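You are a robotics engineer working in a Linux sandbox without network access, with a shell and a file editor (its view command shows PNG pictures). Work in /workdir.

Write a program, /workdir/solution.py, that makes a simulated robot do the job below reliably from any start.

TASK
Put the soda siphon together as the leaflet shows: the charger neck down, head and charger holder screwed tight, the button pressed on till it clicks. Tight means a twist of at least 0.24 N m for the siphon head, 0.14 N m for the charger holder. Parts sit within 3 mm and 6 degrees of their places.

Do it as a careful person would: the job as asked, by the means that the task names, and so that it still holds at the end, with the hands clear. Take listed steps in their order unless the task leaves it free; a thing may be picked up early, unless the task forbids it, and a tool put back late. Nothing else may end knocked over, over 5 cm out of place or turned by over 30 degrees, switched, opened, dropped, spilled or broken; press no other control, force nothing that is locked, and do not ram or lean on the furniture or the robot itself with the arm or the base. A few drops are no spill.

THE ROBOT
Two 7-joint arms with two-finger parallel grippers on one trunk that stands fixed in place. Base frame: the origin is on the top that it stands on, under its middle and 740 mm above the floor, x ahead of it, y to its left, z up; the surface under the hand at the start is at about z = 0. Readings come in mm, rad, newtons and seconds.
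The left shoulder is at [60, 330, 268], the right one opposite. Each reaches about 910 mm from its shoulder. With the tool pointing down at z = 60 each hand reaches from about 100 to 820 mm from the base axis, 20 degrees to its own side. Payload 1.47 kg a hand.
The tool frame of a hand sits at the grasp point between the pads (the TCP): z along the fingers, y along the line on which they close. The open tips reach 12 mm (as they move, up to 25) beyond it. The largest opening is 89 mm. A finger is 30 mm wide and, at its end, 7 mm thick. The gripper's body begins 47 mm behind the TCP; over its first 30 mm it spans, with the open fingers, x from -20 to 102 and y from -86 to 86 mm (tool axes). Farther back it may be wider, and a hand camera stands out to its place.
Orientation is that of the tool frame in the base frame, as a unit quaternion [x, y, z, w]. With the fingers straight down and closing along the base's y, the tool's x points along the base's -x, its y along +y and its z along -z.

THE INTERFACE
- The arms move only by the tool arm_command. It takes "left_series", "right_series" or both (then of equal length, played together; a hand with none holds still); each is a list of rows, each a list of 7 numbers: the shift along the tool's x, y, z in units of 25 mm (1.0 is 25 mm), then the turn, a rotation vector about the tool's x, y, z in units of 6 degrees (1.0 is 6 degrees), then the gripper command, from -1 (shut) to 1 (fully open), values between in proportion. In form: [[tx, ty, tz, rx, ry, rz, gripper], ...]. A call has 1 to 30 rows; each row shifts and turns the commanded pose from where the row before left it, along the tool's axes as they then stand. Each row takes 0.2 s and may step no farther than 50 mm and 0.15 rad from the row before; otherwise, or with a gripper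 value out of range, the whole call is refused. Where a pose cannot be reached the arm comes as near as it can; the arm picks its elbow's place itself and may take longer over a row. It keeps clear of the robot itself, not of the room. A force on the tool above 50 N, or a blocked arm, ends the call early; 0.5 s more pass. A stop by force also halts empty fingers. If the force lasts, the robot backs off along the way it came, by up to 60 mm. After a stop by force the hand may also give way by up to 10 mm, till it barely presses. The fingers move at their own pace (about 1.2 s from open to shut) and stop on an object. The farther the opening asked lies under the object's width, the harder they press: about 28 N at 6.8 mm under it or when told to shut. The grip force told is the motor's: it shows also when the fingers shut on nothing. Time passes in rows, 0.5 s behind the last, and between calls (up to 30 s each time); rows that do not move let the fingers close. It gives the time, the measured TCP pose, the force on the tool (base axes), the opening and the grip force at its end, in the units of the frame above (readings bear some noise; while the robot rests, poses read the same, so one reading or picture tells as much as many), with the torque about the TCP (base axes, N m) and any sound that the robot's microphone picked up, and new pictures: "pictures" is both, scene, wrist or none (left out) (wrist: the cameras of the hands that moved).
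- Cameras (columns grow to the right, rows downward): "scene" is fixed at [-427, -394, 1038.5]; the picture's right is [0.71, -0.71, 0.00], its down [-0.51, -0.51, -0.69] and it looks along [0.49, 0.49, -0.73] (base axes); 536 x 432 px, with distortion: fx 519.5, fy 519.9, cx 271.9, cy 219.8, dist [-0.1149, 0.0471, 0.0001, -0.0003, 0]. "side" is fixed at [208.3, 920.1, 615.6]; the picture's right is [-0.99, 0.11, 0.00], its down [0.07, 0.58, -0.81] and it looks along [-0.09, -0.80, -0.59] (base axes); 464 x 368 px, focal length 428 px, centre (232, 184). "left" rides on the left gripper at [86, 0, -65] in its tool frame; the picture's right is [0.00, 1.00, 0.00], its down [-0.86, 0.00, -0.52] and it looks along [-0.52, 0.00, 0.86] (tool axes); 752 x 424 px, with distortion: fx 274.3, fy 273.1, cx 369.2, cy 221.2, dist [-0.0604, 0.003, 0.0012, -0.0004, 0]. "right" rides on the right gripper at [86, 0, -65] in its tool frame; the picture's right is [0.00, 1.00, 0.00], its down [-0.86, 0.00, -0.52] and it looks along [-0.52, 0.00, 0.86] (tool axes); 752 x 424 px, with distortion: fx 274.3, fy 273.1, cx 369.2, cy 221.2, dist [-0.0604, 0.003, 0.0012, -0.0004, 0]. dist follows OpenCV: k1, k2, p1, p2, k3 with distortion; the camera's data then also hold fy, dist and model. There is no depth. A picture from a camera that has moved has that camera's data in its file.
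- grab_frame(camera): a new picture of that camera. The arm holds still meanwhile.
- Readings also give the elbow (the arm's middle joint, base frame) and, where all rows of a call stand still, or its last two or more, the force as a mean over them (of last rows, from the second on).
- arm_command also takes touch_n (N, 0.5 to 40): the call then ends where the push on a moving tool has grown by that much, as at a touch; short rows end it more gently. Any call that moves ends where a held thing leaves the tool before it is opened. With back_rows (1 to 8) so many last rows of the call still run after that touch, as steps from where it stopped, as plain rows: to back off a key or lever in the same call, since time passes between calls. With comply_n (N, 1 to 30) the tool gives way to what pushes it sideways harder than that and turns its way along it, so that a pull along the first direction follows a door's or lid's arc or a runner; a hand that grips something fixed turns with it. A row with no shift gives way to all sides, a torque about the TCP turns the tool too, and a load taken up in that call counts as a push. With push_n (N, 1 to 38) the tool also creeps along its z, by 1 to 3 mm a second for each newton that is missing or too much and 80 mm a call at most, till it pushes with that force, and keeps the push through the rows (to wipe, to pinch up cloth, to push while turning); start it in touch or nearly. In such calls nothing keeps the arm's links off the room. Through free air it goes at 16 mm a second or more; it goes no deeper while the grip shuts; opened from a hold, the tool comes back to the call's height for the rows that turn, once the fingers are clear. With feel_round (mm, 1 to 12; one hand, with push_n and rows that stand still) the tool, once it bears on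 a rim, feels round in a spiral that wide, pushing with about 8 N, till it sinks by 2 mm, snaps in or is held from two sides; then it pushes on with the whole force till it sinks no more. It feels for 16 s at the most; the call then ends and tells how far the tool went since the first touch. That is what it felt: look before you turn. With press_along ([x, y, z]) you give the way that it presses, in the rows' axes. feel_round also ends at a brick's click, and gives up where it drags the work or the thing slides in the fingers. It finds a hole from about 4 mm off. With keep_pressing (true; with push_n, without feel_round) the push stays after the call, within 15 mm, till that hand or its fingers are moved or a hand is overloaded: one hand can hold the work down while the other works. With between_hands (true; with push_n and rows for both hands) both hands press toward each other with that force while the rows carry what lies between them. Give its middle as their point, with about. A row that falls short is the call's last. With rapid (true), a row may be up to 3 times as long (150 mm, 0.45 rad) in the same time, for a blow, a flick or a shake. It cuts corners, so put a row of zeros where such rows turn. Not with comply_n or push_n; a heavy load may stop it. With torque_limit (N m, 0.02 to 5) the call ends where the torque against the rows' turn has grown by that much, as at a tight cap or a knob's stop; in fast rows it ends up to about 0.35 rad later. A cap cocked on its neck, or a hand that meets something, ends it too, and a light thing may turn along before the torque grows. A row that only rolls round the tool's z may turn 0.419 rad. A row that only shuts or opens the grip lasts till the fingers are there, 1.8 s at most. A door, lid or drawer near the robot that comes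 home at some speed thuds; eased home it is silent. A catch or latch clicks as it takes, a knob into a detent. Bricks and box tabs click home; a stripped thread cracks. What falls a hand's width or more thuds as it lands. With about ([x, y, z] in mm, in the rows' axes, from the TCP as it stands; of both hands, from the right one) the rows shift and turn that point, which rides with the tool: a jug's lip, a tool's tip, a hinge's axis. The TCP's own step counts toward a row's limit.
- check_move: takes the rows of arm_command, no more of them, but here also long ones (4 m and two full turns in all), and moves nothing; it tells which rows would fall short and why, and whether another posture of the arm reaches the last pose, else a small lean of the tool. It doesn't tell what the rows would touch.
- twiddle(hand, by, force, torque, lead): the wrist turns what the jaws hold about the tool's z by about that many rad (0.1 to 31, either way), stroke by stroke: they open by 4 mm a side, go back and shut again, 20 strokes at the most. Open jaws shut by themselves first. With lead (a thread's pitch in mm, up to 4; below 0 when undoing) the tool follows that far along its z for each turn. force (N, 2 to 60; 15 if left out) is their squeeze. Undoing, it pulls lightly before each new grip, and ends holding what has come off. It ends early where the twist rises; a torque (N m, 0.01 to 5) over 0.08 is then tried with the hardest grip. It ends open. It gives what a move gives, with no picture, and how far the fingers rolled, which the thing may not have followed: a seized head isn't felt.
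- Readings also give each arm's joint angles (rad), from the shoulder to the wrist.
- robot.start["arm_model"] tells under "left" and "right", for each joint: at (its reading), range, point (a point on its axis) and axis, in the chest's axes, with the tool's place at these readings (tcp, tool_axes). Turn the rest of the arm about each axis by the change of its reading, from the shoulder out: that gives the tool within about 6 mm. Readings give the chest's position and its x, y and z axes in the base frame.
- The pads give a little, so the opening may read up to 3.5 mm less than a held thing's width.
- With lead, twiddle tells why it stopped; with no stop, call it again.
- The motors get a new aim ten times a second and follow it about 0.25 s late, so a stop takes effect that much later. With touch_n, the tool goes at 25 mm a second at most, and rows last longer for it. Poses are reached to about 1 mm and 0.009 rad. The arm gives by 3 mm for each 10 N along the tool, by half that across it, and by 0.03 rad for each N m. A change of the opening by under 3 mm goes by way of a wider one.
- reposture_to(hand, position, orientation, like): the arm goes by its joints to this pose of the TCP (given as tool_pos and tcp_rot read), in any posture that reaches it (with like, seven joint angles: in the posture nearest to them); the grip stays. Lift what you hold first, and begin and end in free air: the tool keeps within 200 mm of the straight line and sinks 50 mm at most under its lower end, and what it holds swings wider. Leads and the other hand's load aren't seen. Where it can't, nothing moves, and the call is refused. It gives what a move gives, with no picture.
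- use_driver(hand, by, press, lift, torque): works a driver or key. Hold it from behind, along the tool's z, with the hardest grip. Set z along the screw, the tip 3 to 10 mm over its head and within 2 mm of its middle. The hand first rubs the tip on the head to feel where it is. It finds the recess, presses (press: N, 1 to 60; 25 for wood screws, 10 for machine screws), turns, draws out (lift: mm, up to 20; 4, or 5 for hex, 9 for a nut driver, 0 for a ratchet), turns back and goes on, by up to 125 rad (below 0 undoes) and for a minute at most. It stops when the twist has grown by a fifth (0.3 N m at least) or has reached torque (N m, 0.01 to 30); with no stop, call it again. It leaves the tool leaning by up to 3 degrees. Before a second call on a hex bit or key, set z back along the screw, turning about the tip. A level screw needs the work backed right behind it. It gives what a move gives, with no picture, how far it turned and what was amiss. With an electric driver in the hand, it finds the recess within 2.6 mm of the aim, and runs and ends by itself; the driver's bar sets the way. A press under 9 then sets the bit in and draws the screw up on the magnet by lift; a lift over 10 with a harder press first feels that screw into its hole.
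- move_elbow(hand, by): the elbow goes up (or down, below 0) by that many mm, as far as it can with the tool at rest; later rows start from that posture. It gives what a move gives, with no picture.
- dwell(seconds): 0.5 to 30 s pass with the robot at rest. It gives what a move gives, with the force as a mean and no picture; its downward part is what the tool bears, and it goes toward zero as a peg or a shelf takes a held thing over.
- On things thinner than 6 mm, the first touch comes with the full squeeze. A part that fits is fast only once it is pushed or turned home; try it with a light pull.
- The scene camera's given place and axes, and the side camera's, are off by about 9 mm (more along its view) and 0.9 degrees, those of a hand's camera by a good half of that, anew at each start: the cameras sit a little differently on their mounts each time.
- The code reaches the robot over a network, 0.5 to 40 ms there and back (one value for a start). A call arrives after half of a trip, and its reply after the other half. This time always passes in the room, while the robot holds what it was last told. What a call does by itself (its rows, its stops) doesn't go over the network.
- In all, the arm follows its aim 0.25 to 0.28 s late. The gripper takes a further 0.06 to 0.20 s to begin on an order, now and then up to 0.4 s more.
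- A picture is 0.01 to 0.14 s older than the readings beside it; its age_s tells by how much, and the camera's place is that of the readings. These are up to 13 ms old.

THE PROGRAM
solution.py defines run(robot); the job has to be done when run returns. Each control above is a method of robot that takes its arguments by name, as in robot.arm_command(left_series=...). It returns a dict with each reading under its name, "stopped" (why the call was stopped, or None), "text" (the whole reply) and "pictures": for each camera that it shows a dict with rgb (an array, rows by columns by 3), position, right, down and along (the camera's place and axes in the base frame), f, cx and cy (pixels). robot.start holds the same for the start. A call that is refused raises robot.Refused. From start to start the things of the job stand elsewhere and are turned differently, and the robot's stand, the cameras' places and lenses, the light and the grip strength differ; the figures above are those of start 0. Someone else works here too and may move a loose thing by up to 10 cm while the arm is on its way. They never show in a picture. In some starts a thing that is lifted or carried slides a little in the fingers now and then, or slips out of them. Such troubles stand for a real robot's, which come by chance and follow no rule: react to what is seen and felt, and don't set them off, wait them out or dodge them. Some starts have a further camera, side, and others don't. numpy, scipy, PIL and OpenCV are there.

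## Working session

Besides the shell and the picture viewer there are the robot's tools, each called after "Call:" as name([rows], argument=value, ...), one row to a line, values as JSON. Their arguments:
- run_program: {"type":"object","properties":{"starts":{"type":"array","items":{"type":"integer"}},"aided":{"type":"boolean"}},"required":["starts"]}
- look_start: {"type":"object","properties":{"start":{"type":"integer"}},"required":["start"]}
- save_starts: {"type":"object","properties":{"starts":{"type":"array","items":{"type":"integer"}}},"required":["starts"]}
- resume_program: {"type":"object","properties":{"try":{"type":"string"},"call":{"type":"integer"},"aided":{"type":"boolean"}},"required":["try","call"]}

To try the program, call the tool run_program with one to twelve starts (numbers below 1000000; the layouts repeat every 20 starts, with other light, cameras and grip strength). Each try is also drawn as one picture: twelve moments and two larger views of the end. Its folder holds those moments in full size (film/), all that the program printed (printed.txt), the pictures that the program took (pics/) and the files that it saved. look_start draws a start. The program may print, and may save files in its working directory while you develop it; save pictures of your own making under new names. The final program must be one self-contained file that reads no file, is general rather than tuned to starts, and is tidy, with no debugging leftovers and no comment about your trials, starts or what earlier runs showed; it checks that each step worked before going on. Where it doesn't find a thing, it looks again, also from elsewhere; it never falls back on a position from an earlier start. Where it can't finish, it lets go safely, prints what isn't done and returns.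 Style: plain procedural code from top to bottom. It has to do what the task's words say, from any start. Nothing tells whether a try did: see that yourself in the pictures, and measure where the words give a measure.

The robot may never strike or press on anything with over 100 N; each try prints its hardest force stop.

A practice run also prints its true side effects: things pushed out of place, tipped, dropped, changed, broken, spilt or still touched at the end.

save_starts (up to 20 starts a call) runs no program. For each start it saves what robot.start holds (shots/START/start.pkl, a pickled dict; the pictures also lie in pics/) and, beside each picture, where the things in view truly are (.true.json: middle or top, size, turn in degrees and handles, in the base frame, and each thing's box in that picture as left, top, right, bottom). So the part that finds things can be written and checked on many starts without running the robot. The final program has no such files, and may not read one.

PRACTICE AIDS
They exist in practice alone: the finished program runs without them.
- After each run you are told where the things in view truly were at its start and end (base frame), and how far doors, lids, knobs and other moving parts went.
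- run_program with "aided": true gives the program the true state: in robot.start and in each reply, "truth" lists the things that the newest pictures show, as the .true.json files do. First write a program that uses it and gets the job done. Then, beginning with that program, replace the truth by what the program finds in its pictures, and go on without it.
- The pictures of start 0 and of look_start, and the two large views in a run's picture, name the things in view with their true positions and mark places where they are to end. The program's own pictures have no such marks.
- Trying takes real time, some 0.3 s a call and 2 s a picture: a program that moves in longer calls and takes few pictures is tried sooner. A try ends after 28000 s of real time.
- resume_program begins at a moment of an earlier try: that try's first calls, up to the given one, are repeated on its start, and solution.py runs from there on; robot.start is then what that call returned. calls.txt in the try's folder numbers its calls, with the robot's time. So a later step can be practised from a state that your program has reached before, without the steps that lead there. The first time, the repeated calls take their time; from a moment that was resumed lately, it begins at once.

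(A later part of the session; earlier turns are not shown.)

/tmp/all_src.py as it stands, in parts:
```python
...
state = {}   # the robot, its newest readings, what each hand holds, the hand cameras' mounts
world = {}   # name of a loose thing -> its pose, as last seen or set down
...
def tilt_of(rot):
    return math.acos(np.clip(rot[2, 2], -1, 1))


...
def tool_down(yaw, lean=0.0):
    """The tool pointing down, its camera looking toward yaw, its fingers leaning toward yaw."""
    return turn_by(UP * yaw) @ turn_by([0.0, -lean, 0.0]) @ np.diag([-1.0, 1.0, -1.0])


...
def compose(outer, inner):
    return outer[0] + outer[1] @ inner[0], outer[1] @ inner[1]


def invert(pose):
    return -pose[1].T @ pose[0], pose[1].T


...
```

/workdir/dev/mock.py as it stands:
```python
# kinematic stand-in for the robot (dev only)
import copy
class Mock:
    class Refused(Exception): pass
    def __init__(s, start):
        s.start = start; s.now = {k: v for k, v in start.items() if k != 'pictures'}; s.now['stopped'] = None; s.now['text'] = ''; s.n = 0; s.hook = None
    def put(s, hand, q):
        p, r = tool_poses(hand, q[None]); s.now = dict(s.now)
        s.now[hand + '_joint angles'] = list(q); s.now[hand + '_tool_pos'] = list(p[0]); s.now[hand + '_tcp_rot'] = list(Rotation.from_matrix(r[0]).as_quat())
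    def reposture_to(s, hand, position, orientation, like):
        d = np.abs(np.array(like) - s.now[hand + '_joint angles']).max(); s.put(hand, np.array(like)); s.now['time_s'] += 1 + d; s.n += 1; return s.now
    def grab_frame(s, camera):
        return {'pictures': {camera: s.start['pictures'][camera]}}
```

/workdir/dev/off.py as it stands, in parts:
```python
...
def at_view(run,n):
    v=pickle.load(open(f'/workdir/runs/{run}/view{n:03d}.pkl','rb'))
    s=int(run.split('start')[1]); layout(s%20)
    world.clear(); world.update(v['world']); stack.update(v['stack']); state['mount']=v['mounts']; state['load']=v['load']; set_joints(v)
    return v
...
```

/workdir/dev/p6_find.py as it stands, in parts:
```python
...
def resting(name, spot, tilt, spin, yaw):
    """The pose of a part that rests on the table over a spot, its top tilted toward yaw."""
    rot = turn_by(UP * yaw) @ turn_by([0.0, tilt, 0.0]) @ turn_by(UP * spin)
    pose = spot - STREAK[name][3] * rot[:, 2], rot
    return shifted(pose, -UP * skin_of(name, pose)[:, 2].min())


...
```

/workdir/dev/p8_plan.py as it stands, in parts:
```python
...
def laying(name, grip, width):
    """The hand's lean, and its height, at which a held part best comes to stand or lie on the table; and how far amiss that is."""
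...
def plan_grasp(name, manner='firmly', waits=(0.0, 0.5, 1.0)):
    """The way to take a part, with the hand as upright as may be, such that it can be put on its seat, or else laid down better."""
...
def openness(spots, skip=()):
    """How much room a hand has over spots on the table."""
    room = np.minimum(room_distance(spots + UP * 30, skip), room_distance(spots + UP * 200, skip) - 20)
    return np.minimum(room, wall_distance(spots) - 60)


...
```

```bash
cd /workdir; cat > /tmp/t84.py <<'E'
exec(open('/workdir/dev/off.py').read())
w=at_view('041_start61',53)
world['charger']=resting('charger',np.array([385.,89,0]),math.pi,0,0)
state['site']=None
way=plan_grasp('charger','anyhow'); print(way and (way['hand'],round(way['rating']),way['path'][-1][1][:,2],way['path'][-1][0]))
print('open',openness(np.array([385.,89,0]),('charger',)))
if way:
    g=compose(invert(way['path'][-1]),world.pop('charger')); L=laying('charger',g,way['part']); print('  laying',L, 'tilt after', tilt_of(tool_down(0,L[1])@g[1]))
E
timeout 500 python /tmp/t84.py
```

```text
('left', 21, array([ 0.15,  0.85, -0.5 ]), array([382.07,  72.38,  49.41]))
open 37.49628929665188
  laying (np.float64(0.3432407738759089), np.float64(0.40000000000000124), np.float64(30.367595529516954)) tilt after 1.6915926535897918
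```

Call:
run_program(starts=[66,67,68,69,70,71,72,73,74,75])

```text
start 66: the program ran to its end; ended at 795 s after 532 calls; force stops 0; side effects: none; picture: runs/042_start66/film.png
truly, at the start (base frame, mm): siphon bottle middle [23.0, 200.0, 70.0], turned -179.0 degrees; level tube middle [416.0, 676.0, 21.0], turned 11.0 degrees; riser tube middle [479.0, 470.0, 74.0], turned -150.0 degrees; gasket ring middle [239.0, 323.0, 4.0], turned 87.0 degrees; gas charger middle [334.0, 295.0, 32.0], turned 118.0 degrees; siphon head middle [1.0, -154.0, 35.0], turned -33.0 degrees; push button middle [328.0, 496.0, 8.0], turned 144.0 degrees; charger holder middle [106.0, 110.0, 36.0], turned -170.0 degrees; soda siphon leaflet middle [419.0, 96.0, 133.0], turned -125.0 degrees; tube holder middle [479.0, 470.0, 38.0], turned -150.0 degrees
truly, at the end (base frame, mm): siphon bottle middle [237.0, -217.0, 70.0], turned 114.0 degrees; level tube middle [237.0, -217.0, 129.0], turned 163.0 degrees; riser tube middle [236.0, -217.0, 97.0], turned 163.0 degrees; gasket ring middle [236.0, -218.0, 156.0], turned -87.0 degrees; gas charger middle [237.0, -217.0, 206.0], turned 57.0 degrees; siphon head middle [250.0, -241.0, 163.0], turned -61.0 degrees; push button middle [257.0, -253.0, 182.0], turned 113.0 degrees; charger holder middle [237.0, -217.0, 210.0], turned 52.0 degrees
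Trouble: the left hand fell short.
The level tube sits on its seat.
The riser tube sits on its seat.
The gasket sits on its seat.
The head sits on its seat.
The head is screwed on with 0.39 N m.
The button sits on its seat.
The charger sits on its seat.
The holder sits on its seat.
Trouble: the holder is not on its seat.
The holder sits on its seat.
The holder is screwed on with 0.23 N m.
The button sits on its seat.
The siphon is assembled.

start 67: the program ran to its end; ended at 668 s after 439 calls; force stops 0; side effects: none; picture: runs/042_start67/film.png
truly, at the start (base frame, mm): siphon bottle middle [165.0, -130.0, 70.0], turned 137.0 degrees; level tube middle [269.0, -97.0, 21.0], turned 78.0 degrees; riser tube middle [197.0, 96.0, 74.0], turned -85.0 degrees; gasket ring middle [304.0, -600.0, 4.0], turned 104.0 degrees; gas charger middle [414.0, 10.0, 32.0], turned -60.0 degrees; siphon head middle [301.0, -260.0, 35.0], turned -114.0 degrees; push button middle [176.0, -598.0, 8.0], turned -55.0 degrees; charger holder middle [207.0, -330.0, 36.0], turned 57.0 degrees; soda siphon leaflet middle [493.0, -284.0, 133.0], turned -88.0 degrees; tube holder middle [197.0, 96.0, 38.0], turned -85.0 degrees
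truly, at the end (base frame, mm): siphon bottle middle [169.0, -126.0, 70.0], turned -26.0 degrees; level tube middle [170.0, -126.0, 129.0], turned -164.0 degrees; riser tube middle [169.0, -126.0, 97.0], turned -30.0 degrees; gas charger middle [169.0, -127.0, 206.0], turned -141.0 degrees; siphon head middle [147.0, -110.0, 163.0], turned 144.0 degrees; push button middle [136.0, -102.0, 182.0], turned 84.0 degrees; charger holder middle [169.0, -126.0, 210.0], turned 103.0 degrees
The level tube sits on its seat.
The riser tube sits on its seat.
The gasket sits on its seat.
The head sits on its seat.
The head is screwed on with 0.39 N m.
The button sits on its seat.
The charger sits on its seat.
The holder sits on its seat.
The holder is screwed on with 0.24 N m.
The button sits on its seat.
The siphon is assembled.

start 68: the program ran to its end; ended at 693 s after 449 calls; force stops 0; side effects: none; picture: runs/042_start68/film.png
truly, at the start (base frame, mm): siphon bottle middle [235.0, -134.0, 70.0], turned -107.0 degrees; level tube middle [319.0, -108.0, 21.0], turned 46.0 degrees; riser tube middle [174.0, 116.0, 74.0], turned -109.0 degrees; gasket ring middle [57.0, -531.0, 4.0], turned -10.0 degrees; gas charger middle [105.0, -228.0, 32.0], turned -74.0 degrees; siphon head middle [128.0, -136.0, 35.0], turned 113.0 degrees; push button middle [55.0, -708.0, 8.0], turned -102.0 degrees; charger holder middle [25.0, -445.0, 36.0], turned -135.0 degrees; soda siphon leaflet middle [482.0, -227.0, 133.0], turned -86.0 degrees; tube holder middle [174.0, 116.0, 38.0], turned -109.0 degrees
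truly, at the end (base frame, mm): siphon bottle middle [244.0, -130.0, 70.0], turned 97.0 degrees; level tube middle [244.0, -130.0, 129.0], turned 110.0 degrees; riser tube middle [244.0, -131.0, 97.0], turned 95.0 degrees; gasket ring middle [244.0, -130.0, 156.0], turned -26.0 degrees; gas charger middle [243.0, -130.0, 206.0], turned -159.0 degrees; siphon head middle [227.0, -109.0, 163.0], turned 128.0 degrees; push button middle [218.0, -98.0, 182.0], turned 12.0 degrees; charger holder middle [244.0, -130.0, 210.0], turned -21.0 degrees
The level tube sits on its seat.
The riser tube sits on its seat.
The gasket sits on its seat.
The head sits on its seat.
The head is screwed on with 0.38 N m.
The button sits on its seat.
The charger sits on its seat.
The holder sits on its seat.
The holder is screwed on with 0.29 N m.
The button sits on its seat.
The siphon is assembled.

start 69: the program ran to its end; ended at 643 s after 421 calls; force stops 0; side effects: none; picture: runs/042_start69/film.png
truly, at the start (base frame, mm): siphon bottle middle [267.0, 303.0, 70.0], turned -160.0 degrees; level tube middle [411.0, 537.0, 21.0], turned 158.0 degrees; riser tube middle [516.0, 389.0, 74.0], turned -106.0 degrees; gasket ring middle [168.0, 255.0, 4.0], turned -145.0 degrees; gas charger middle [317.0, 444.0, 32.0], turned 157.0 degrees; siphon head middle [78.0, -147.0, 35.0], turned 20.0 degrees; push button middle [387.0, 177.0, 8.0], turned -91.0 degrees; charger holder middle [63.0, 128.0, 36.0], turned 136.0 degrees; soda siphon leaflet middle [511.0, 21.0, 133.0], turned -127.0 degrees; tube holder middle [516.0, 389.0, 38.0], turned -106.0 degrees
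truly, at the end (base frame, mm): siphon bottle middle [271.0, 301.0, 70.0], turned 63.0 degrees; level tube middle [270.0, 301.0, 129.0], turned 100.0 degrees; riser tube middle [270.0, 301.0, 97.0], turned -42.0 degrees; gasket ring middle [270.0, 302.0, 156.0], turned 159.0 degrees; gas charger middle [271.0, 301.0, 206.0], turned 72.0 degrees; siphon head middle [271.0, 329.0, 163.0], turned 90.0 degrees; push button middle [271.0, 342.0, 182.0], turned 3.0 degrees; charger holder middle [271.0, 301.0, 210.0], turned 174.0 degrees
The level tube sits on its seat.
The riser tube sits on its seat.
The gasket sits on its seat.
The head sits on its seat.
The head is screwed on with 0.38 N m.
The button sits on its seat.
The charger sits on its seat.
The holder sits on its seat.
The holder is screwed on with 0.22 N m.
The button sits on its seat.
The siphon is assembled.

start 70: the program ran to its end; ended at 877 s after 560 calls; force stops 0; side effects: none; picture: runs/042_start70/film.png
truly, at the start (base frame, mm): siphon bottle middle [104.0, -96.0, 70.0], turned 37.0 degrees; level tube middle [260.0, -96.0, 21.0], turned -7.0 degrees; riser tube middle [218.0, 145.0, 74.0], turned -92.0 degrees; gasket ring middle [134.0, -191.0, 4.0], turned -107.0 degrees; gas charger middle [117.0, 195.0, 32.0], turned 44.0 degrees; siphon head middle [286.0, -280.0, 35.0], turned 72.0 degrees; push button middle [187.0, -203.0, 8.0], turned 100.0 degrees; charger holder middle [30.0, -462.0, 36.0], turned 84.0 degrees; soda siphon leaflet middle [556.0, -13.0, 133.0], turned -78.0 degrees; tube holder middle [218.0, 145.0, 38.0], turned -92.0 degrees
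truly, at the end (base frame, mm): siphon bottle middle [363.0, -29.0, 70.0], turned -119.0 degrees; level tube middle [363.0, -29.0, 129.0], turned 55.0 degrees; riser tube middle [363.0, -29.0, 97.0], turned 167.0 degrees; gasket ring middle [362.0, -29.0, 156.0], turned 134.0 degrees; gas charger middle [363.0, -29.0, 206.0], turned 121.0 degrees; siphon head middle [371.0, -56.0, 163.0], turned -74.0 degrees; push button middle [375.0, -68.0, 182.0], turned 173.0 degrees; charger holder middle [363.0, -29.0, 210.0], turned -162.0 degrees
The level tube sits on its seat.
The riser tube sits on its seat.
The gasket sits on its seat.
Trouble: the head left the fingers.
Trouble: the head left the fingers.
The head sits on its seat.
The head is screwed on with 0.37 N m.
The button sits on its seat.
The charger sits on its seat.
The holder sits on its seat.
The holder is screwed on with 0.26 N m.
The button sits on its seat.
The siphon is assembled.

start 71: the program ran to its end; ended at 682 s after 459 calls; force stops 0; side effects: none; picture: runs/042_start71/film.png
truly, at the start (base frame, mm): siphon bottle middle [229.0, 256.0, 70.0], turned 95.0 degrees; level tube middle [311.0, 612.0, 21.0], turned -87.0 degrees; riser tube middle [542.0, 464.0, 74.0], turned -126.0 degrees; gasket ring middle [123.0, 85.0, 4.0], turned -11.0 degrees; gas charger middle [153.0, 466.0, 32.0], turned -39.0 degrees; siphon head middle [-70.0, -68.0, 35.0], turned -57.0 degrees; push button middle [310.0, 348.0, 8.0], turned 145.0 degrees; charger holder middle [125.0, 245.0, 36.0], turned -26.0 degrees; soda siphon leaflet middle [549.0, 116.0, 133.0], turned -128.0 degrees; tube holder middle [542.0, 464.0, 38.0], turned -126.0 degrees
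truly, at the end (base frame, mm): siphon bottle middle [238.0, 258.0, 70.0], turned 169.0 degrees; level tube middle [237.0, 258.0, 129.0], turned -115.0 degrees; riser tube middle [237.0, 258.0, 97.0], turned 88.0 degrees; gasket ring middle [237.0, 257.0, 156.0], turned -18.0 degrees; gas charger middle [238.0, 258.0, 206.0], turned -145.0 degrees; siphon head middle [236.0, 285.0, 163.0], turned 94.0 degrees; push button middle [235.0, 299.0, 182.0], turned 158.0 degrees; charger holder middle [238.0, 258.0, 210.0], turned 10.0 degrees
The level tube sits on its seat.
The riser tube sits on its seat.
The gasket sits on its seat.
The head sits on its seat.
The head is screwed on with 0.39 N m.
The button sits on its seat.
The charger sits on its seat.
The holder sits on its seat.
The holder is screwed on with 0.23 N m.
The button sits on its seat.
The siphon is assembled.

start 72: the program ran to its end; ended at 644 s after 428 calls; force stops 0; side effects: none; picture: runs/042_start72/film.png
truly, at the start (base frame, mm): siphon bottle middle [250.0, 66.0, 70.0], turned 39.0 degrees; level tube middle [476.0, 212.0, 21.0], turned 78.0 degrees; riser tube middle [463.0, 505.0, 74.0], turned -132.0 degrees; gasket ring middle [126.0, 130.0, 4.0], turned -30.0 degrees; gas charger middle [291.0, 533.0, 32.0], turned 161.0 degrees; siphon head middle [-13.0, 139.0, 35.0], turned 61.0 degrees; push button middle [159.0, 229.0, 8.0], turned -160.0 degrees; charger holder middle [52.0, 211.0, 36.0], turned 53.0 degrees; soda siphon leaflet middle [547.0, 58.0, 133.0], turned -129.0 degrees; tube holder middle [463.0, 505.0, 38.0], turned -132.0 degrees
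truly, at the end (base frame, mm): siphon bottle middle [254.0, 78.0, 70.0], turned -29.0 degrees; level tube middle [254.0, 78.0, 129.0], turned 31.0 degrees; riser tube middle [254.0, 78.0, 97.0], turned -120.0 degrees; gasket ring middle [255.0, 78.0, 156.0], turned -118.0 degrees; gas charger middle [254.0, 78.0, 206.0], turned 179.0 degrees; siphon head middle [239.0, 55.0, 163.0], turned -123.0 degrees; push button middle [232.0, 43.0, 182.0], turned -102.0 degrees; charger holder middle [254.0, 78.0, 210.0], turned 114.0 degrees
The level tube sits on its seat.
The riser tube sits on its seat.
The gasket sits on its seat.
The head sits on its seat.
The head is screwed on with 0.38 N m.
The button sits on its seat.
The charger sits on its seat.
The holder sits on its seat.
The holder is screwed on with 0.23 N m.
The button sits on its seat.
The siphon is assembled.

start 73: the program ran to its end; ended at 800 s after 521 calls; force stops 0; side effects: none; picture: runs/042_start73/film.png
truly, at the start (base frame, mm): siphon bottle middle [249.0, 425.0, 70.0], turned -12.0 degrees; level tube middle [280.0, 286.0, 21.0], turned 6.0 degrees; riser tube middle [472.0, 448.0, 74.0], turned -135.0 degrees; gasket ring middle [153.0, -25.0, 4.0], turned 13.0 degrees; gas charger middle [545.0, 580.0, 32.0], turned 166.0 degrees; siphon head middle [-120.0, 133.0, 35.0], turned 123.0 degrees; push button middle [118.0, 78.0, 8.0], turned 127.0 degrees; charger holder middle [131.0, 178.0, 36.0], turned -64.0 degrees; soda siphon leaflet middle [477.0, 4.0, 133.0], turned -152.0 degrees; tube holder middle [472.0, 448.0, 38.0], turned -135.0 degrees
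truly, at the end (base frame, mm): siphon bottle middle [249.0, 427.0, 70.0], turned -134.0 degrees; level tube middle [250.0, 427.0, 129.0], turned -119.0 degrees; riser tube middle [250.0, 427.0, 97.0], turned 41.0 degrees; gas charger middle [249.0, 427.0, 206.0], turned 28.0 degrees; siphon head middle [223.0, 435.0, 163.0], turned 164.0 degrees; push button middle [210.0, 439.0, 182.0], turned -153.0 degrees; charger holder middle [249.0, 427.0, 210.0], turned -95.0 degrees
The level tube sits on its seat.
The riser tube sits on its seat.
The gasket sits on its seat.
The head sits on its seat.
The head is screwed on with 0.39 N m.
The button sits on its seat.
The charger sits on its seat.
Trouble: the holder left the fingers.
Trouble: the holder left the fingers.
Trouble: the holder does not go in.
The holder sits on its seat.
The holder is screwed on with 0.23 N m.
The button sits on its seat.
The siphon is assembled.

start 74: the program ran to its end; ended at 627 s after 423 calls; force stops 0; side effects: none; picture: runs/042_start74/film.png
truly, at the start (base frame, mm): siphon bottle middle [128.0, -173.0, 70.0], turned 62.0 degrees; level tube middle [58.0, 178.0, 21.0], turned 74.0 degrees; riser tube middle [182.0, 90.0, 74.0], turned -121.0 degrees; gasket ring middle [379.0, -382.0, 4.0], turned -8.0 degrees; gas charger middle [379.0, 202.0, 32.0], turned 134.0 degrees; siphon head middle [313.0, -292.0, 35.0], turned -35.0 degrees; push button middle [298.0, -137.0, 8.0], turned 93.0 degrees; charger holder middle [204.0, -401.0, 36.0], turned -19.0 degrees; soda siphon leaflet middle [548.0, -63.0, 133.0], turned -109.0 degrees; tube holder middle [182.0, 90.0, 38.0], turned -121.0 degrees
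truly, at the end (base frame, mm): siphon bottle middle [124.0, -163.0, 70.0], turned 119.0 degrees; level tube middle [124.0, -164.0, 129.0], turned -109.0 degrees; riser tube middle [124.0, -164.0, 97.0], turned -42.0 degrees; gasket ring middle [124.0, -164.0, 156.0], turned 10.0 degrees; gas charger middle [124.0, -163.0, 206.0], turned -42.0 degrees; siphon head middle [104.0, -181.0, 163.0], turned -139.0 degrees; push button middle [93.0, -190.0, 182.0], turned 76.0 degrees; charger holder middle [124.0, -163.0, 210.0], turned 31.0 degrees
The level tube sits on its seat.
The riser tube sits on its seat.
The gasket sits on its seat.
The head sits on its seat.
The head is screwed on with 0.40 N m.
The button sits on its seat.
The charger sits on its seat.
The holder sits on its seat.
The holder is screwed on with 0.24 N m.
The button sits on its seat.
The siphon is assembled.

start 75: the program ran to its end; ended at 659 s after 418 calls; force stops 0; side effects: none; picture: runs/042_start75/film.png
truly, at the start (base frame, mm): siphon bottle middle [331.0, 156.0, 70.0], turned 136.0 degrees; level tube middle [294.0, 284.0, 21.0], turned -82.0 degrees; riser tube middle [311.0, 471.0, 74.0], turned -140.0 degrees; gasket ring middle [229.0, -26.0, 4.0], turned 98.0 degrees; gas charger middle [250.0, 204.0, 32.0], turned 64.0 degrees; siphon head middle [-66.0, -126.0, 35.0], turned 77.0 degrees; push button middle [228.0, 324.0, 8.0], turned 90.0 degrees; charger holder middle [175.0, 111.0, 36.0], turned -156.0 degrees; soda siphon leaflet middle [518.0, 59.0, 133.0], turned -128.0 degrees; tube holder middle [311.0, 471.0, 38.0], turned -140.0 degrees
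truly, at the end (base frame, mm): siphon bottle middle [336.0, 170.0, 70.0], turned -11.0 degrees; level tube middle [336.0, 170.0, 129.0], turned -47.0 degrees; riser tube middle [336.0, 170.0, 97.0], turned -27.0 degrees; gasket ring middle [336.0, 170.0, 156.0], turned -170.0 degrees; gas charger middle [337.0, 170.0, 206.0], turned 60.0 degrees; siphon head middle [321.0, 147.0, 163.0], turned -124.0 degrees; push button middle [314.0, 136.0, 182.0], turned 105.0 degrees; charger holder middle [336.0, 170.0, 210.0], turned -54.0 degrees; tube holder middle [311.0, 471.0, 38.0], turned -140.0 degrees
The level tube sits on its seat.
The riser tube sits on its seat.
The gasket sits on its seat.
The head sits on its seat.
The head is screwed on with 0.40 N m.
The button sits on its seat.
The charger sits on its seat.
The holder sits on its seat.
The holder is screwed on with 0.23 N m.
The button sits on its seat.
The siphon is assembled.
```

```bash
cd /workdir; cat > /tmp/t85.py <<'E'
import cv2,glob,numpy as np,os
ims=[]
for s in range(66,76):
    a=cv2.imread(sorted(glob.glob(f'runs/042_start{s}/film/*.png'))[-1])[:, 70:570]
    b=cv2.imread(sorted(glob.glob(f'runs/042_start{s}/pics/*.png'))[-1])[:330, 245:495]
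    im=np.hstack([cv2.resize(a,(412,330)),b]); cv2.putText(im,str(s),(5,25),0,0.9,(0,0,255),2); ims.append(im)
ims+=[np.zeros_like(ims[0])]*2
cv2.imwrite('v/a.png',np.vstack([np.hstack(ims[i:i+3]) for i in range(0,12,3)]))
ims=[]
for f in sorted(glob.glob('runs/042_start66/pics/*.png'))[-25:]:
    im=cv2.resize(cv2.imread(f)[:, 150:600],(320,300)); cv2.putText(im,os.path.basename(f)[:-4],(5,18),0,0.55,(0,0,255),2); ims.append(im)
cv2.imwrite('v/b.png',np.vstack([np.hstack(ims[i:i+5]) for i in range(0,25,5)]))
# the charger in the fingers over the siphon: the picture with most gold between the pads, and the one after it
ims=[]
for s in range(66,76):
    fs=sorted(glob.glob(f'runs/042_start{s}/pics/*.png'))[25:]
    def gold(f):
        h=cv2.cvtColor(cv2.imread(f)[200:360,345:395],cv2.COLOR_BGR2HSV); return ((h[...,0]>12)&(h[...,0]<26)&(h[...,1]>170)).sum()
    k=int(np.argmax([gold(f) for f in fs]))
    im=np.hstack([cv2.imread(f)[:380,280:460] for f in fs[k:k+2]]); cv2.putText(im,str(s),(5,25),0,0.9,(0,0,255),2); ims.append(im)
cv2.imwrite('v/c.png',np.vstack([np.hstack(ims[i:i+5]) for i in (0,5)]))
E
python /tmp/t85.py
```

```text
(no output)
```

View /workdir/v/a.png

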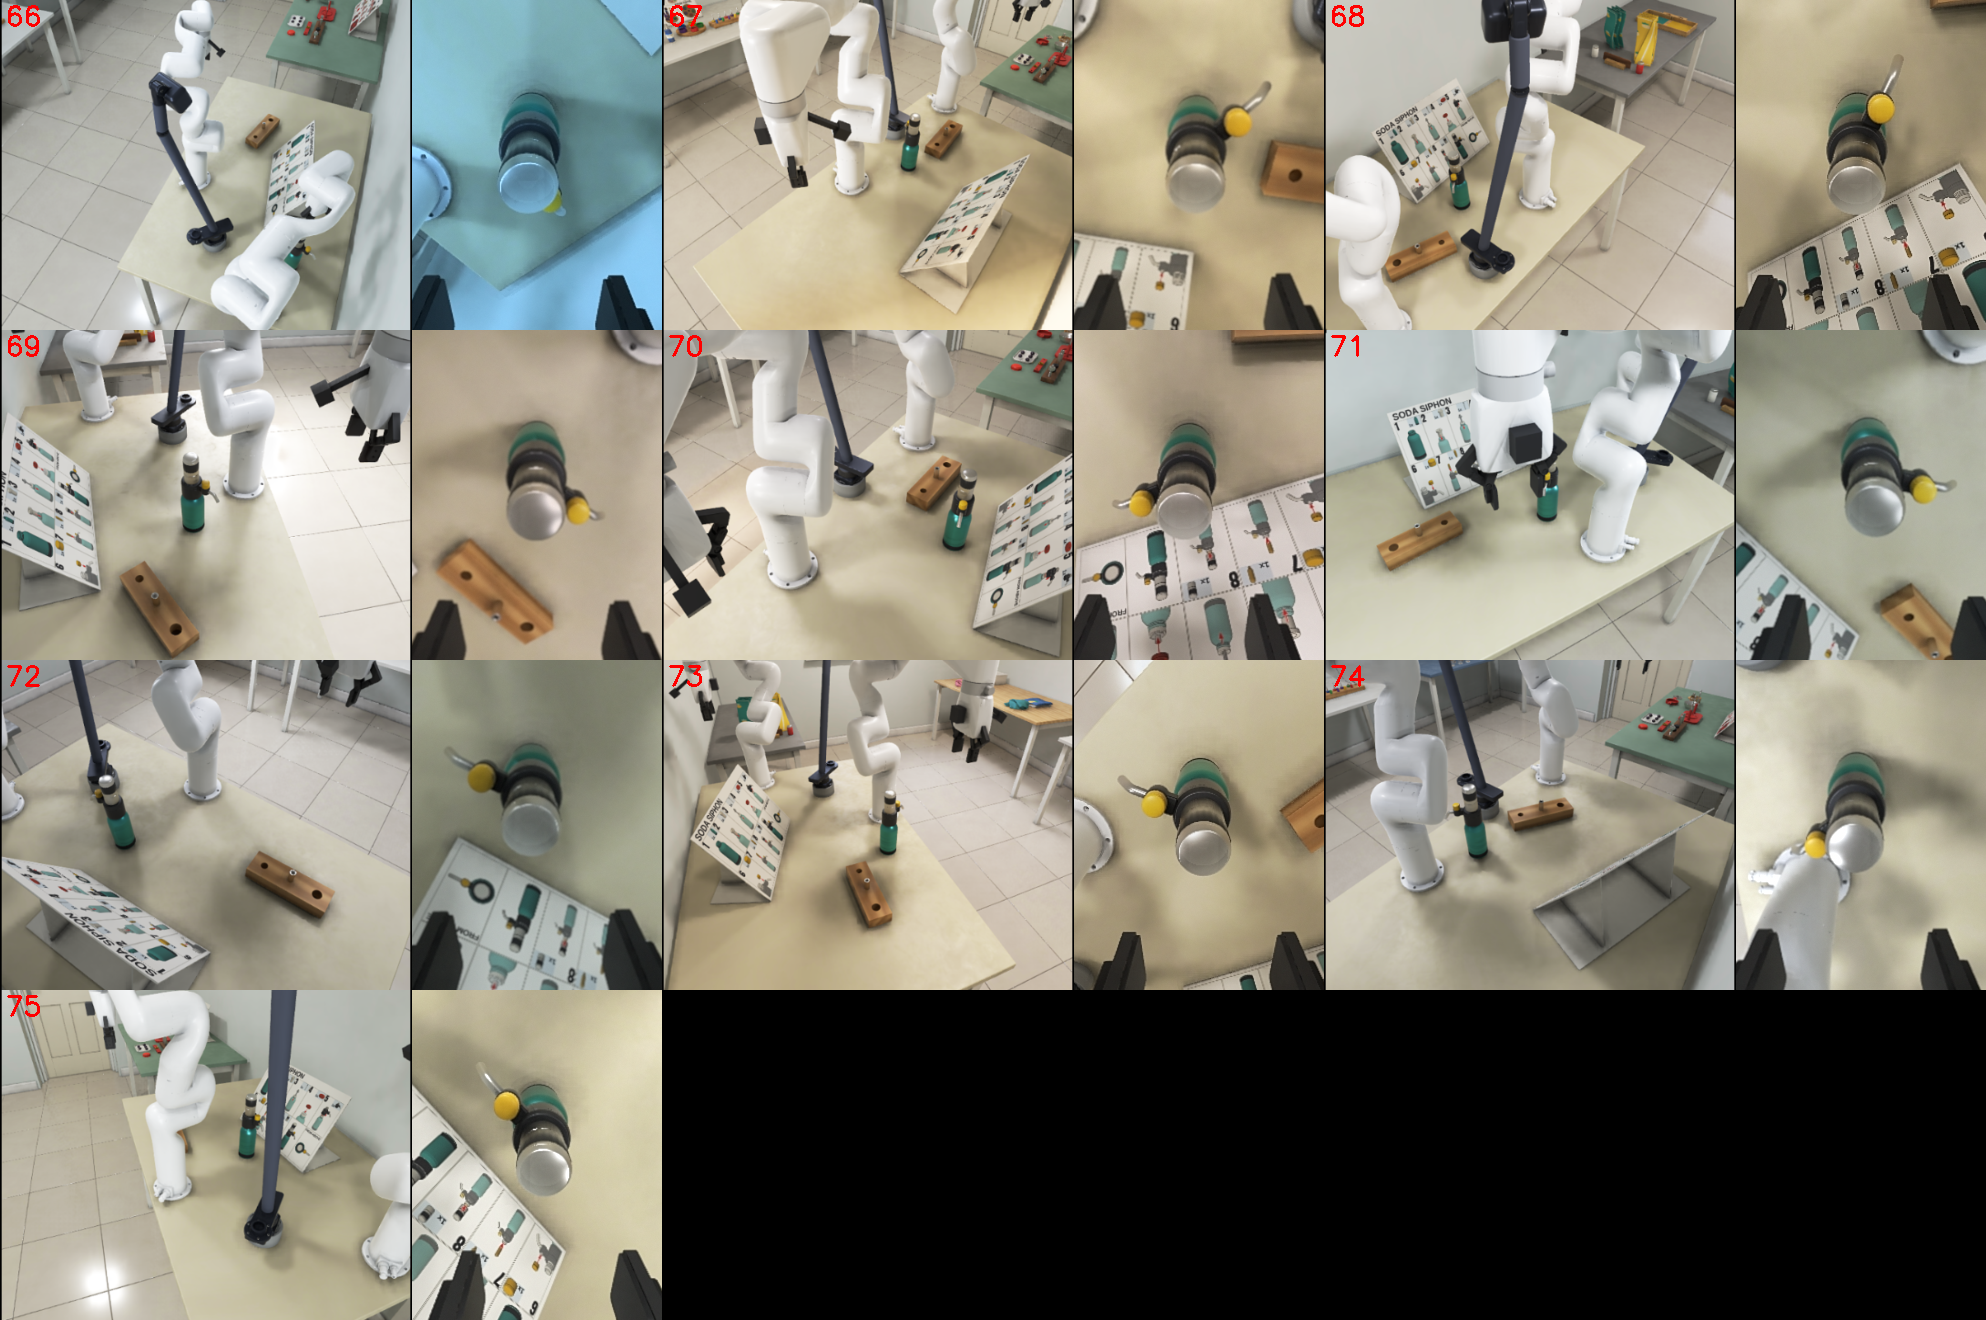

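View /workdir/v/b.png

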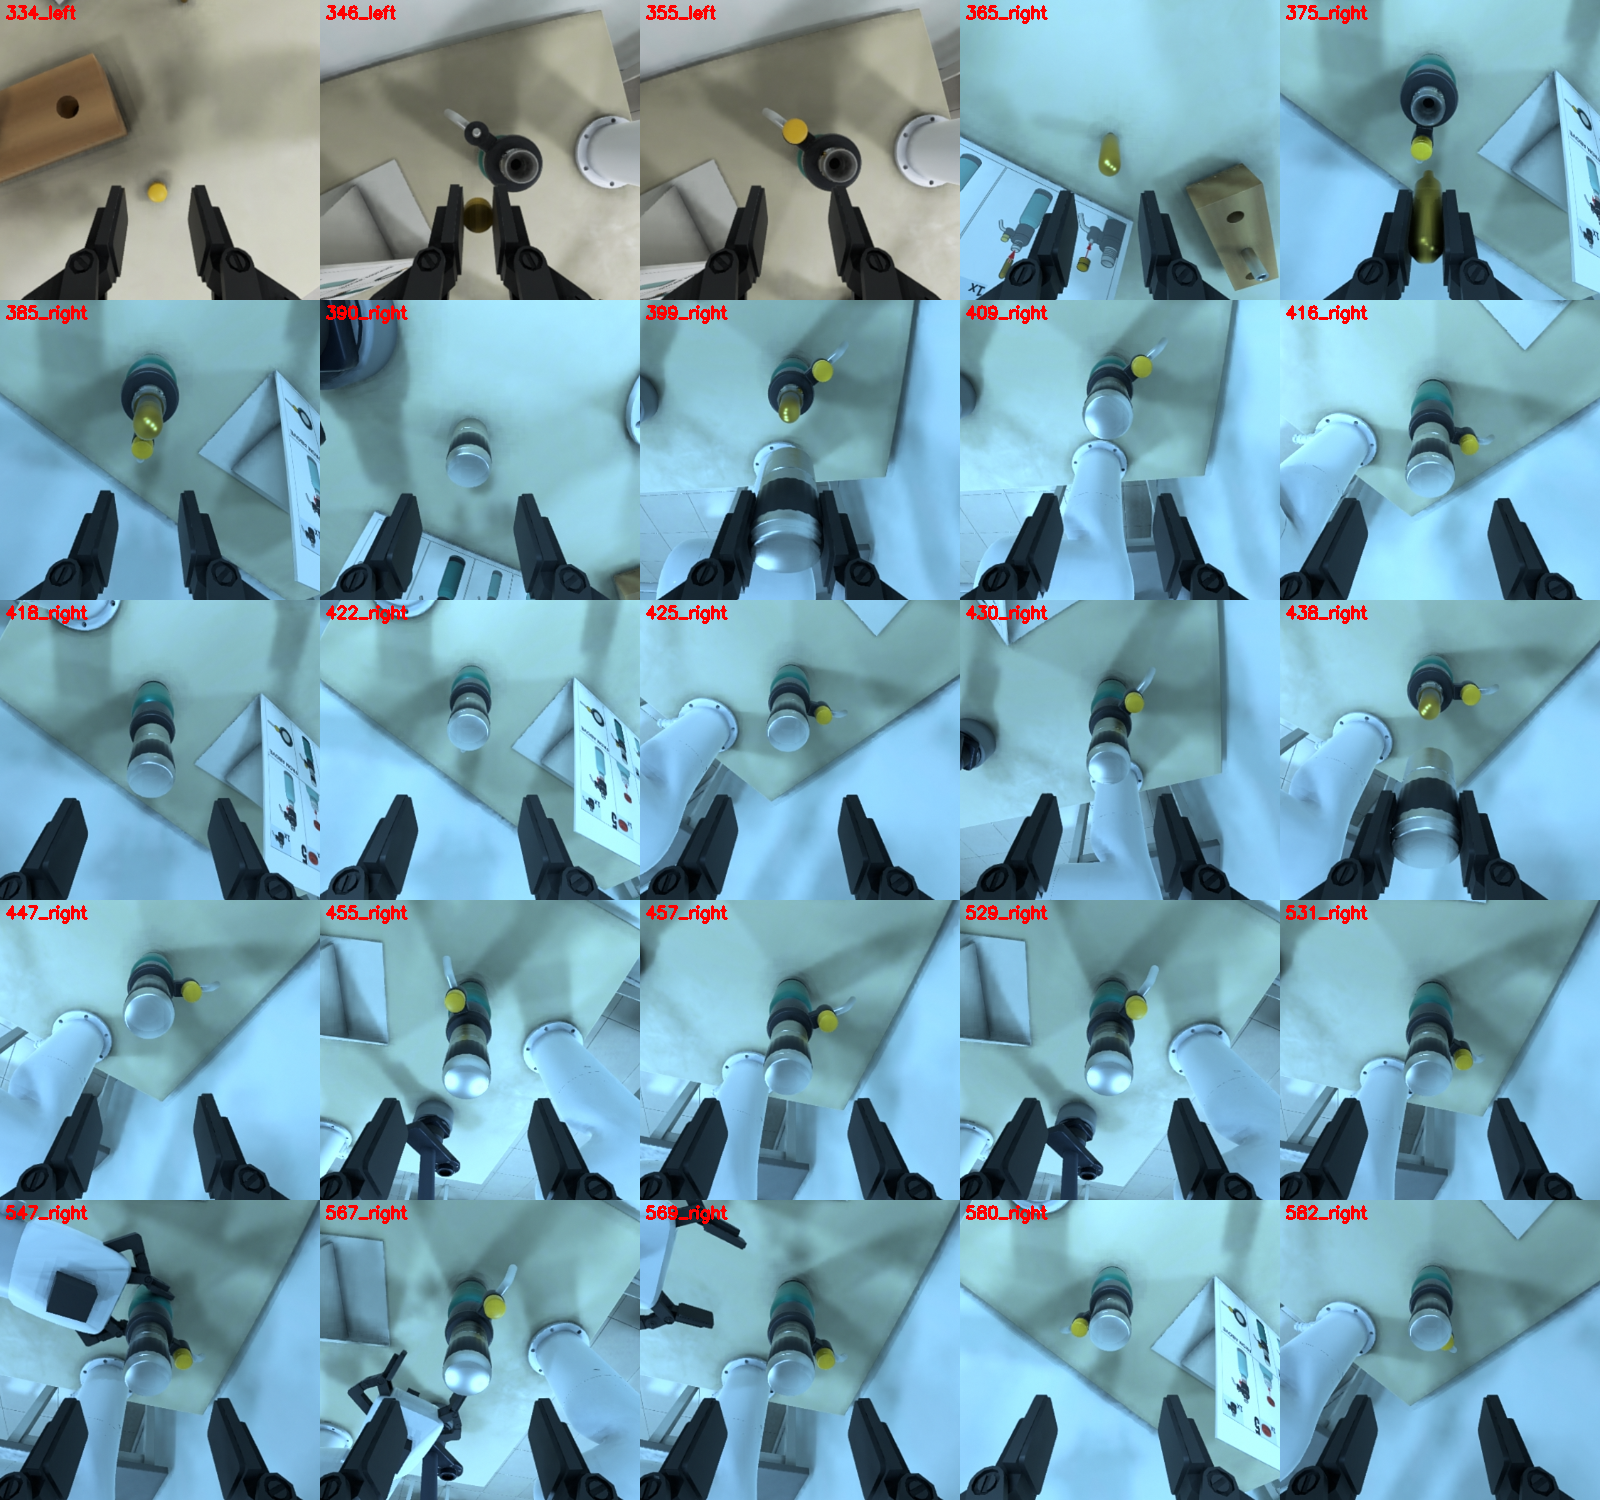

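View /workdir/v/c.png

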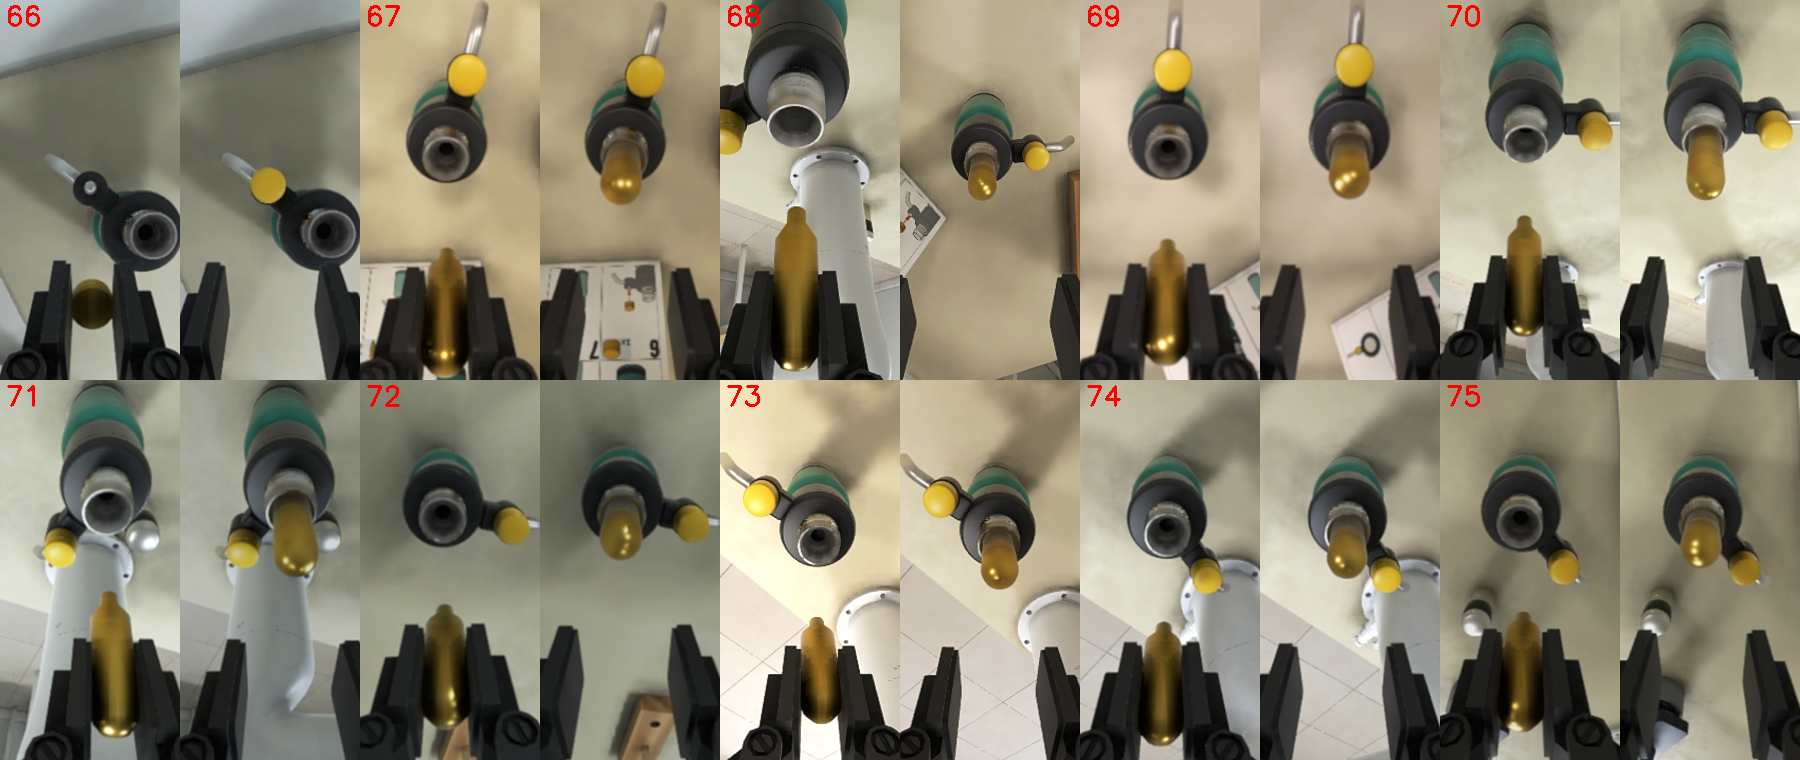

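```bash
cd /workdir && cmp solution.py runs/042_start66/solution.py && echo same && python3 -m py_compile solution.py && echo compiles && wc -l solution.py && grep -nE "open\(|imwrite|pickle|truth|np\.load|np\.save|DEV" solution.py; for s in 66 67 68 69 70 71 72 73 74 75; do echo "== $s"; tail -n 12 runs/042_start$s/printed.txt; done
```

```text
same
compiles
2335 solution.py
2099:def roll_open(hand, name, yaw, angle):
2141:        roll_open(hand, name, yaw - turned, -turned)
2151:        roll_open(hand, name, yaw, stroke)
2172:        roll_open(hand, name, yaw - turned, -turned)
== 66
The riser tube sits on its seat.
The gasket sits on its seat.
The head sits on its seat.
The head is screwed on with 0.39 N m.
The button sits on its seat.
The charger sits on its seat.
The holder sits on its seat.
Trouble: the holder is not on its seat.
The holder sits on its seat.
The holder is screwed on with 0.23 N m.
The button sits on its seat.
The siphon is assembled.
== 67
The level tube sits on its seat.
The riser tube sits on its seat.
The gasket sits on its seat.
The head sits on its seat.
The head is screwed on with 0.39 N m.
The button sits on its seat.
The charger sits on its seat.
The holder sits on its seat.
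The holder is screwed on with 0.24 N m.
The button sits on its seat.
The siphon is assembled.
== 68
The level tube sits on its seat.
The riser tube sits on its seat.
The gasket sits on its seat.
The head sits on its seat.
The head is screwed on with 0.38 N m.
The button sits on its seat.
The charger sits on its seat.
The holder sits on its seat.
The holder is screwed on with 0.29 N m.
The button sits on its seat.
The siphon is assembled.
== 69
The level tube sits on its seat.
The riser tube sits on its seat.
The gasket sits on its seat.
The head sits on its seat.
The head is screwed on with 0.38 N m.
The button sits on its seat.
The charger sits on its seat.
The holder sits on its seat.
The holder is screwed on with 0.22 N m.
The button sits on its seat.
The siphon is assembled.
== 70
The riser tube sits on its seat.
The gasket sits on its seat.
Trouble: the head left the fingers.
Trouble: the head left the fingers.
The head sits on its seat.
The head is screwed on with 0.37 N m.
The button sits on its seat.
The charger sits on its seat.
The holder sits on its seat.
The holder is screwed on with 0.26 N m.
The button sits on its seat.
The siphon is assembled.
== 71
The level tube sits on its seat.
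The riser tube sits on its seat.
The gasket sits on its seat.
The head sits on its seat.
The head is screwed on with 0.39 N m.
The button sits on its seat.
The charger sits on its seat.
The holder sits on its seat.
The holder is screwed on with 0.23 N m.
The button sits on its seat.
The siphon is assembled.
== 72
The level tube sits on its seat.
The riser tube sits on its seat.
The gasket sits on its seat.
The head sits on its seat.
The head is screwed on with 0.38 N m.
The button sits on its seat.
The charger sits on its seat.
The holder sits on its seat.
The holder is screwed on with 0.23 N m.
The button sits on its seat.
The siphon is assembled.
== 73
The gasket sits on its seat.
The head sits on its seat.
The head is screwed on with 0.39 N m.
The button sits on its seat.
The charger sits on its seat.
Trouble: the holder left the fingers.
Trouble: the holder left the fingers.
Trouble: the holder does not go in.
The holder sits on its seat.
The holder is screwed on with 0.23 N m.
The button sits on its seat.
The siphon is assembled.
== 74
The level tube sits on its seat.
The riser tube sits on its seat.
The gasket sits on its seat.
The head sits on its seat.
The head is screwed on with 0.40 N m.
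The button sits on its seat.
The charger sits on its seat.
The holder sits on its seat.
The holder is screwed on with 0.24 N m.
The button sits on its seat.
The siphon is assembled.
== 75
The level tube sits on its seat.
The riser tube sits on its seat.
The gasket sits on its seat.
The head sits on its seat.
The head is screwed on with 0.40 N m.
The button sits on its seat.
The charger sits on its seat.
The holder sits on its seat.
The holder is screwed on with 0.23 N m.
The button sits on its seat.
The siphon is assembled.
```

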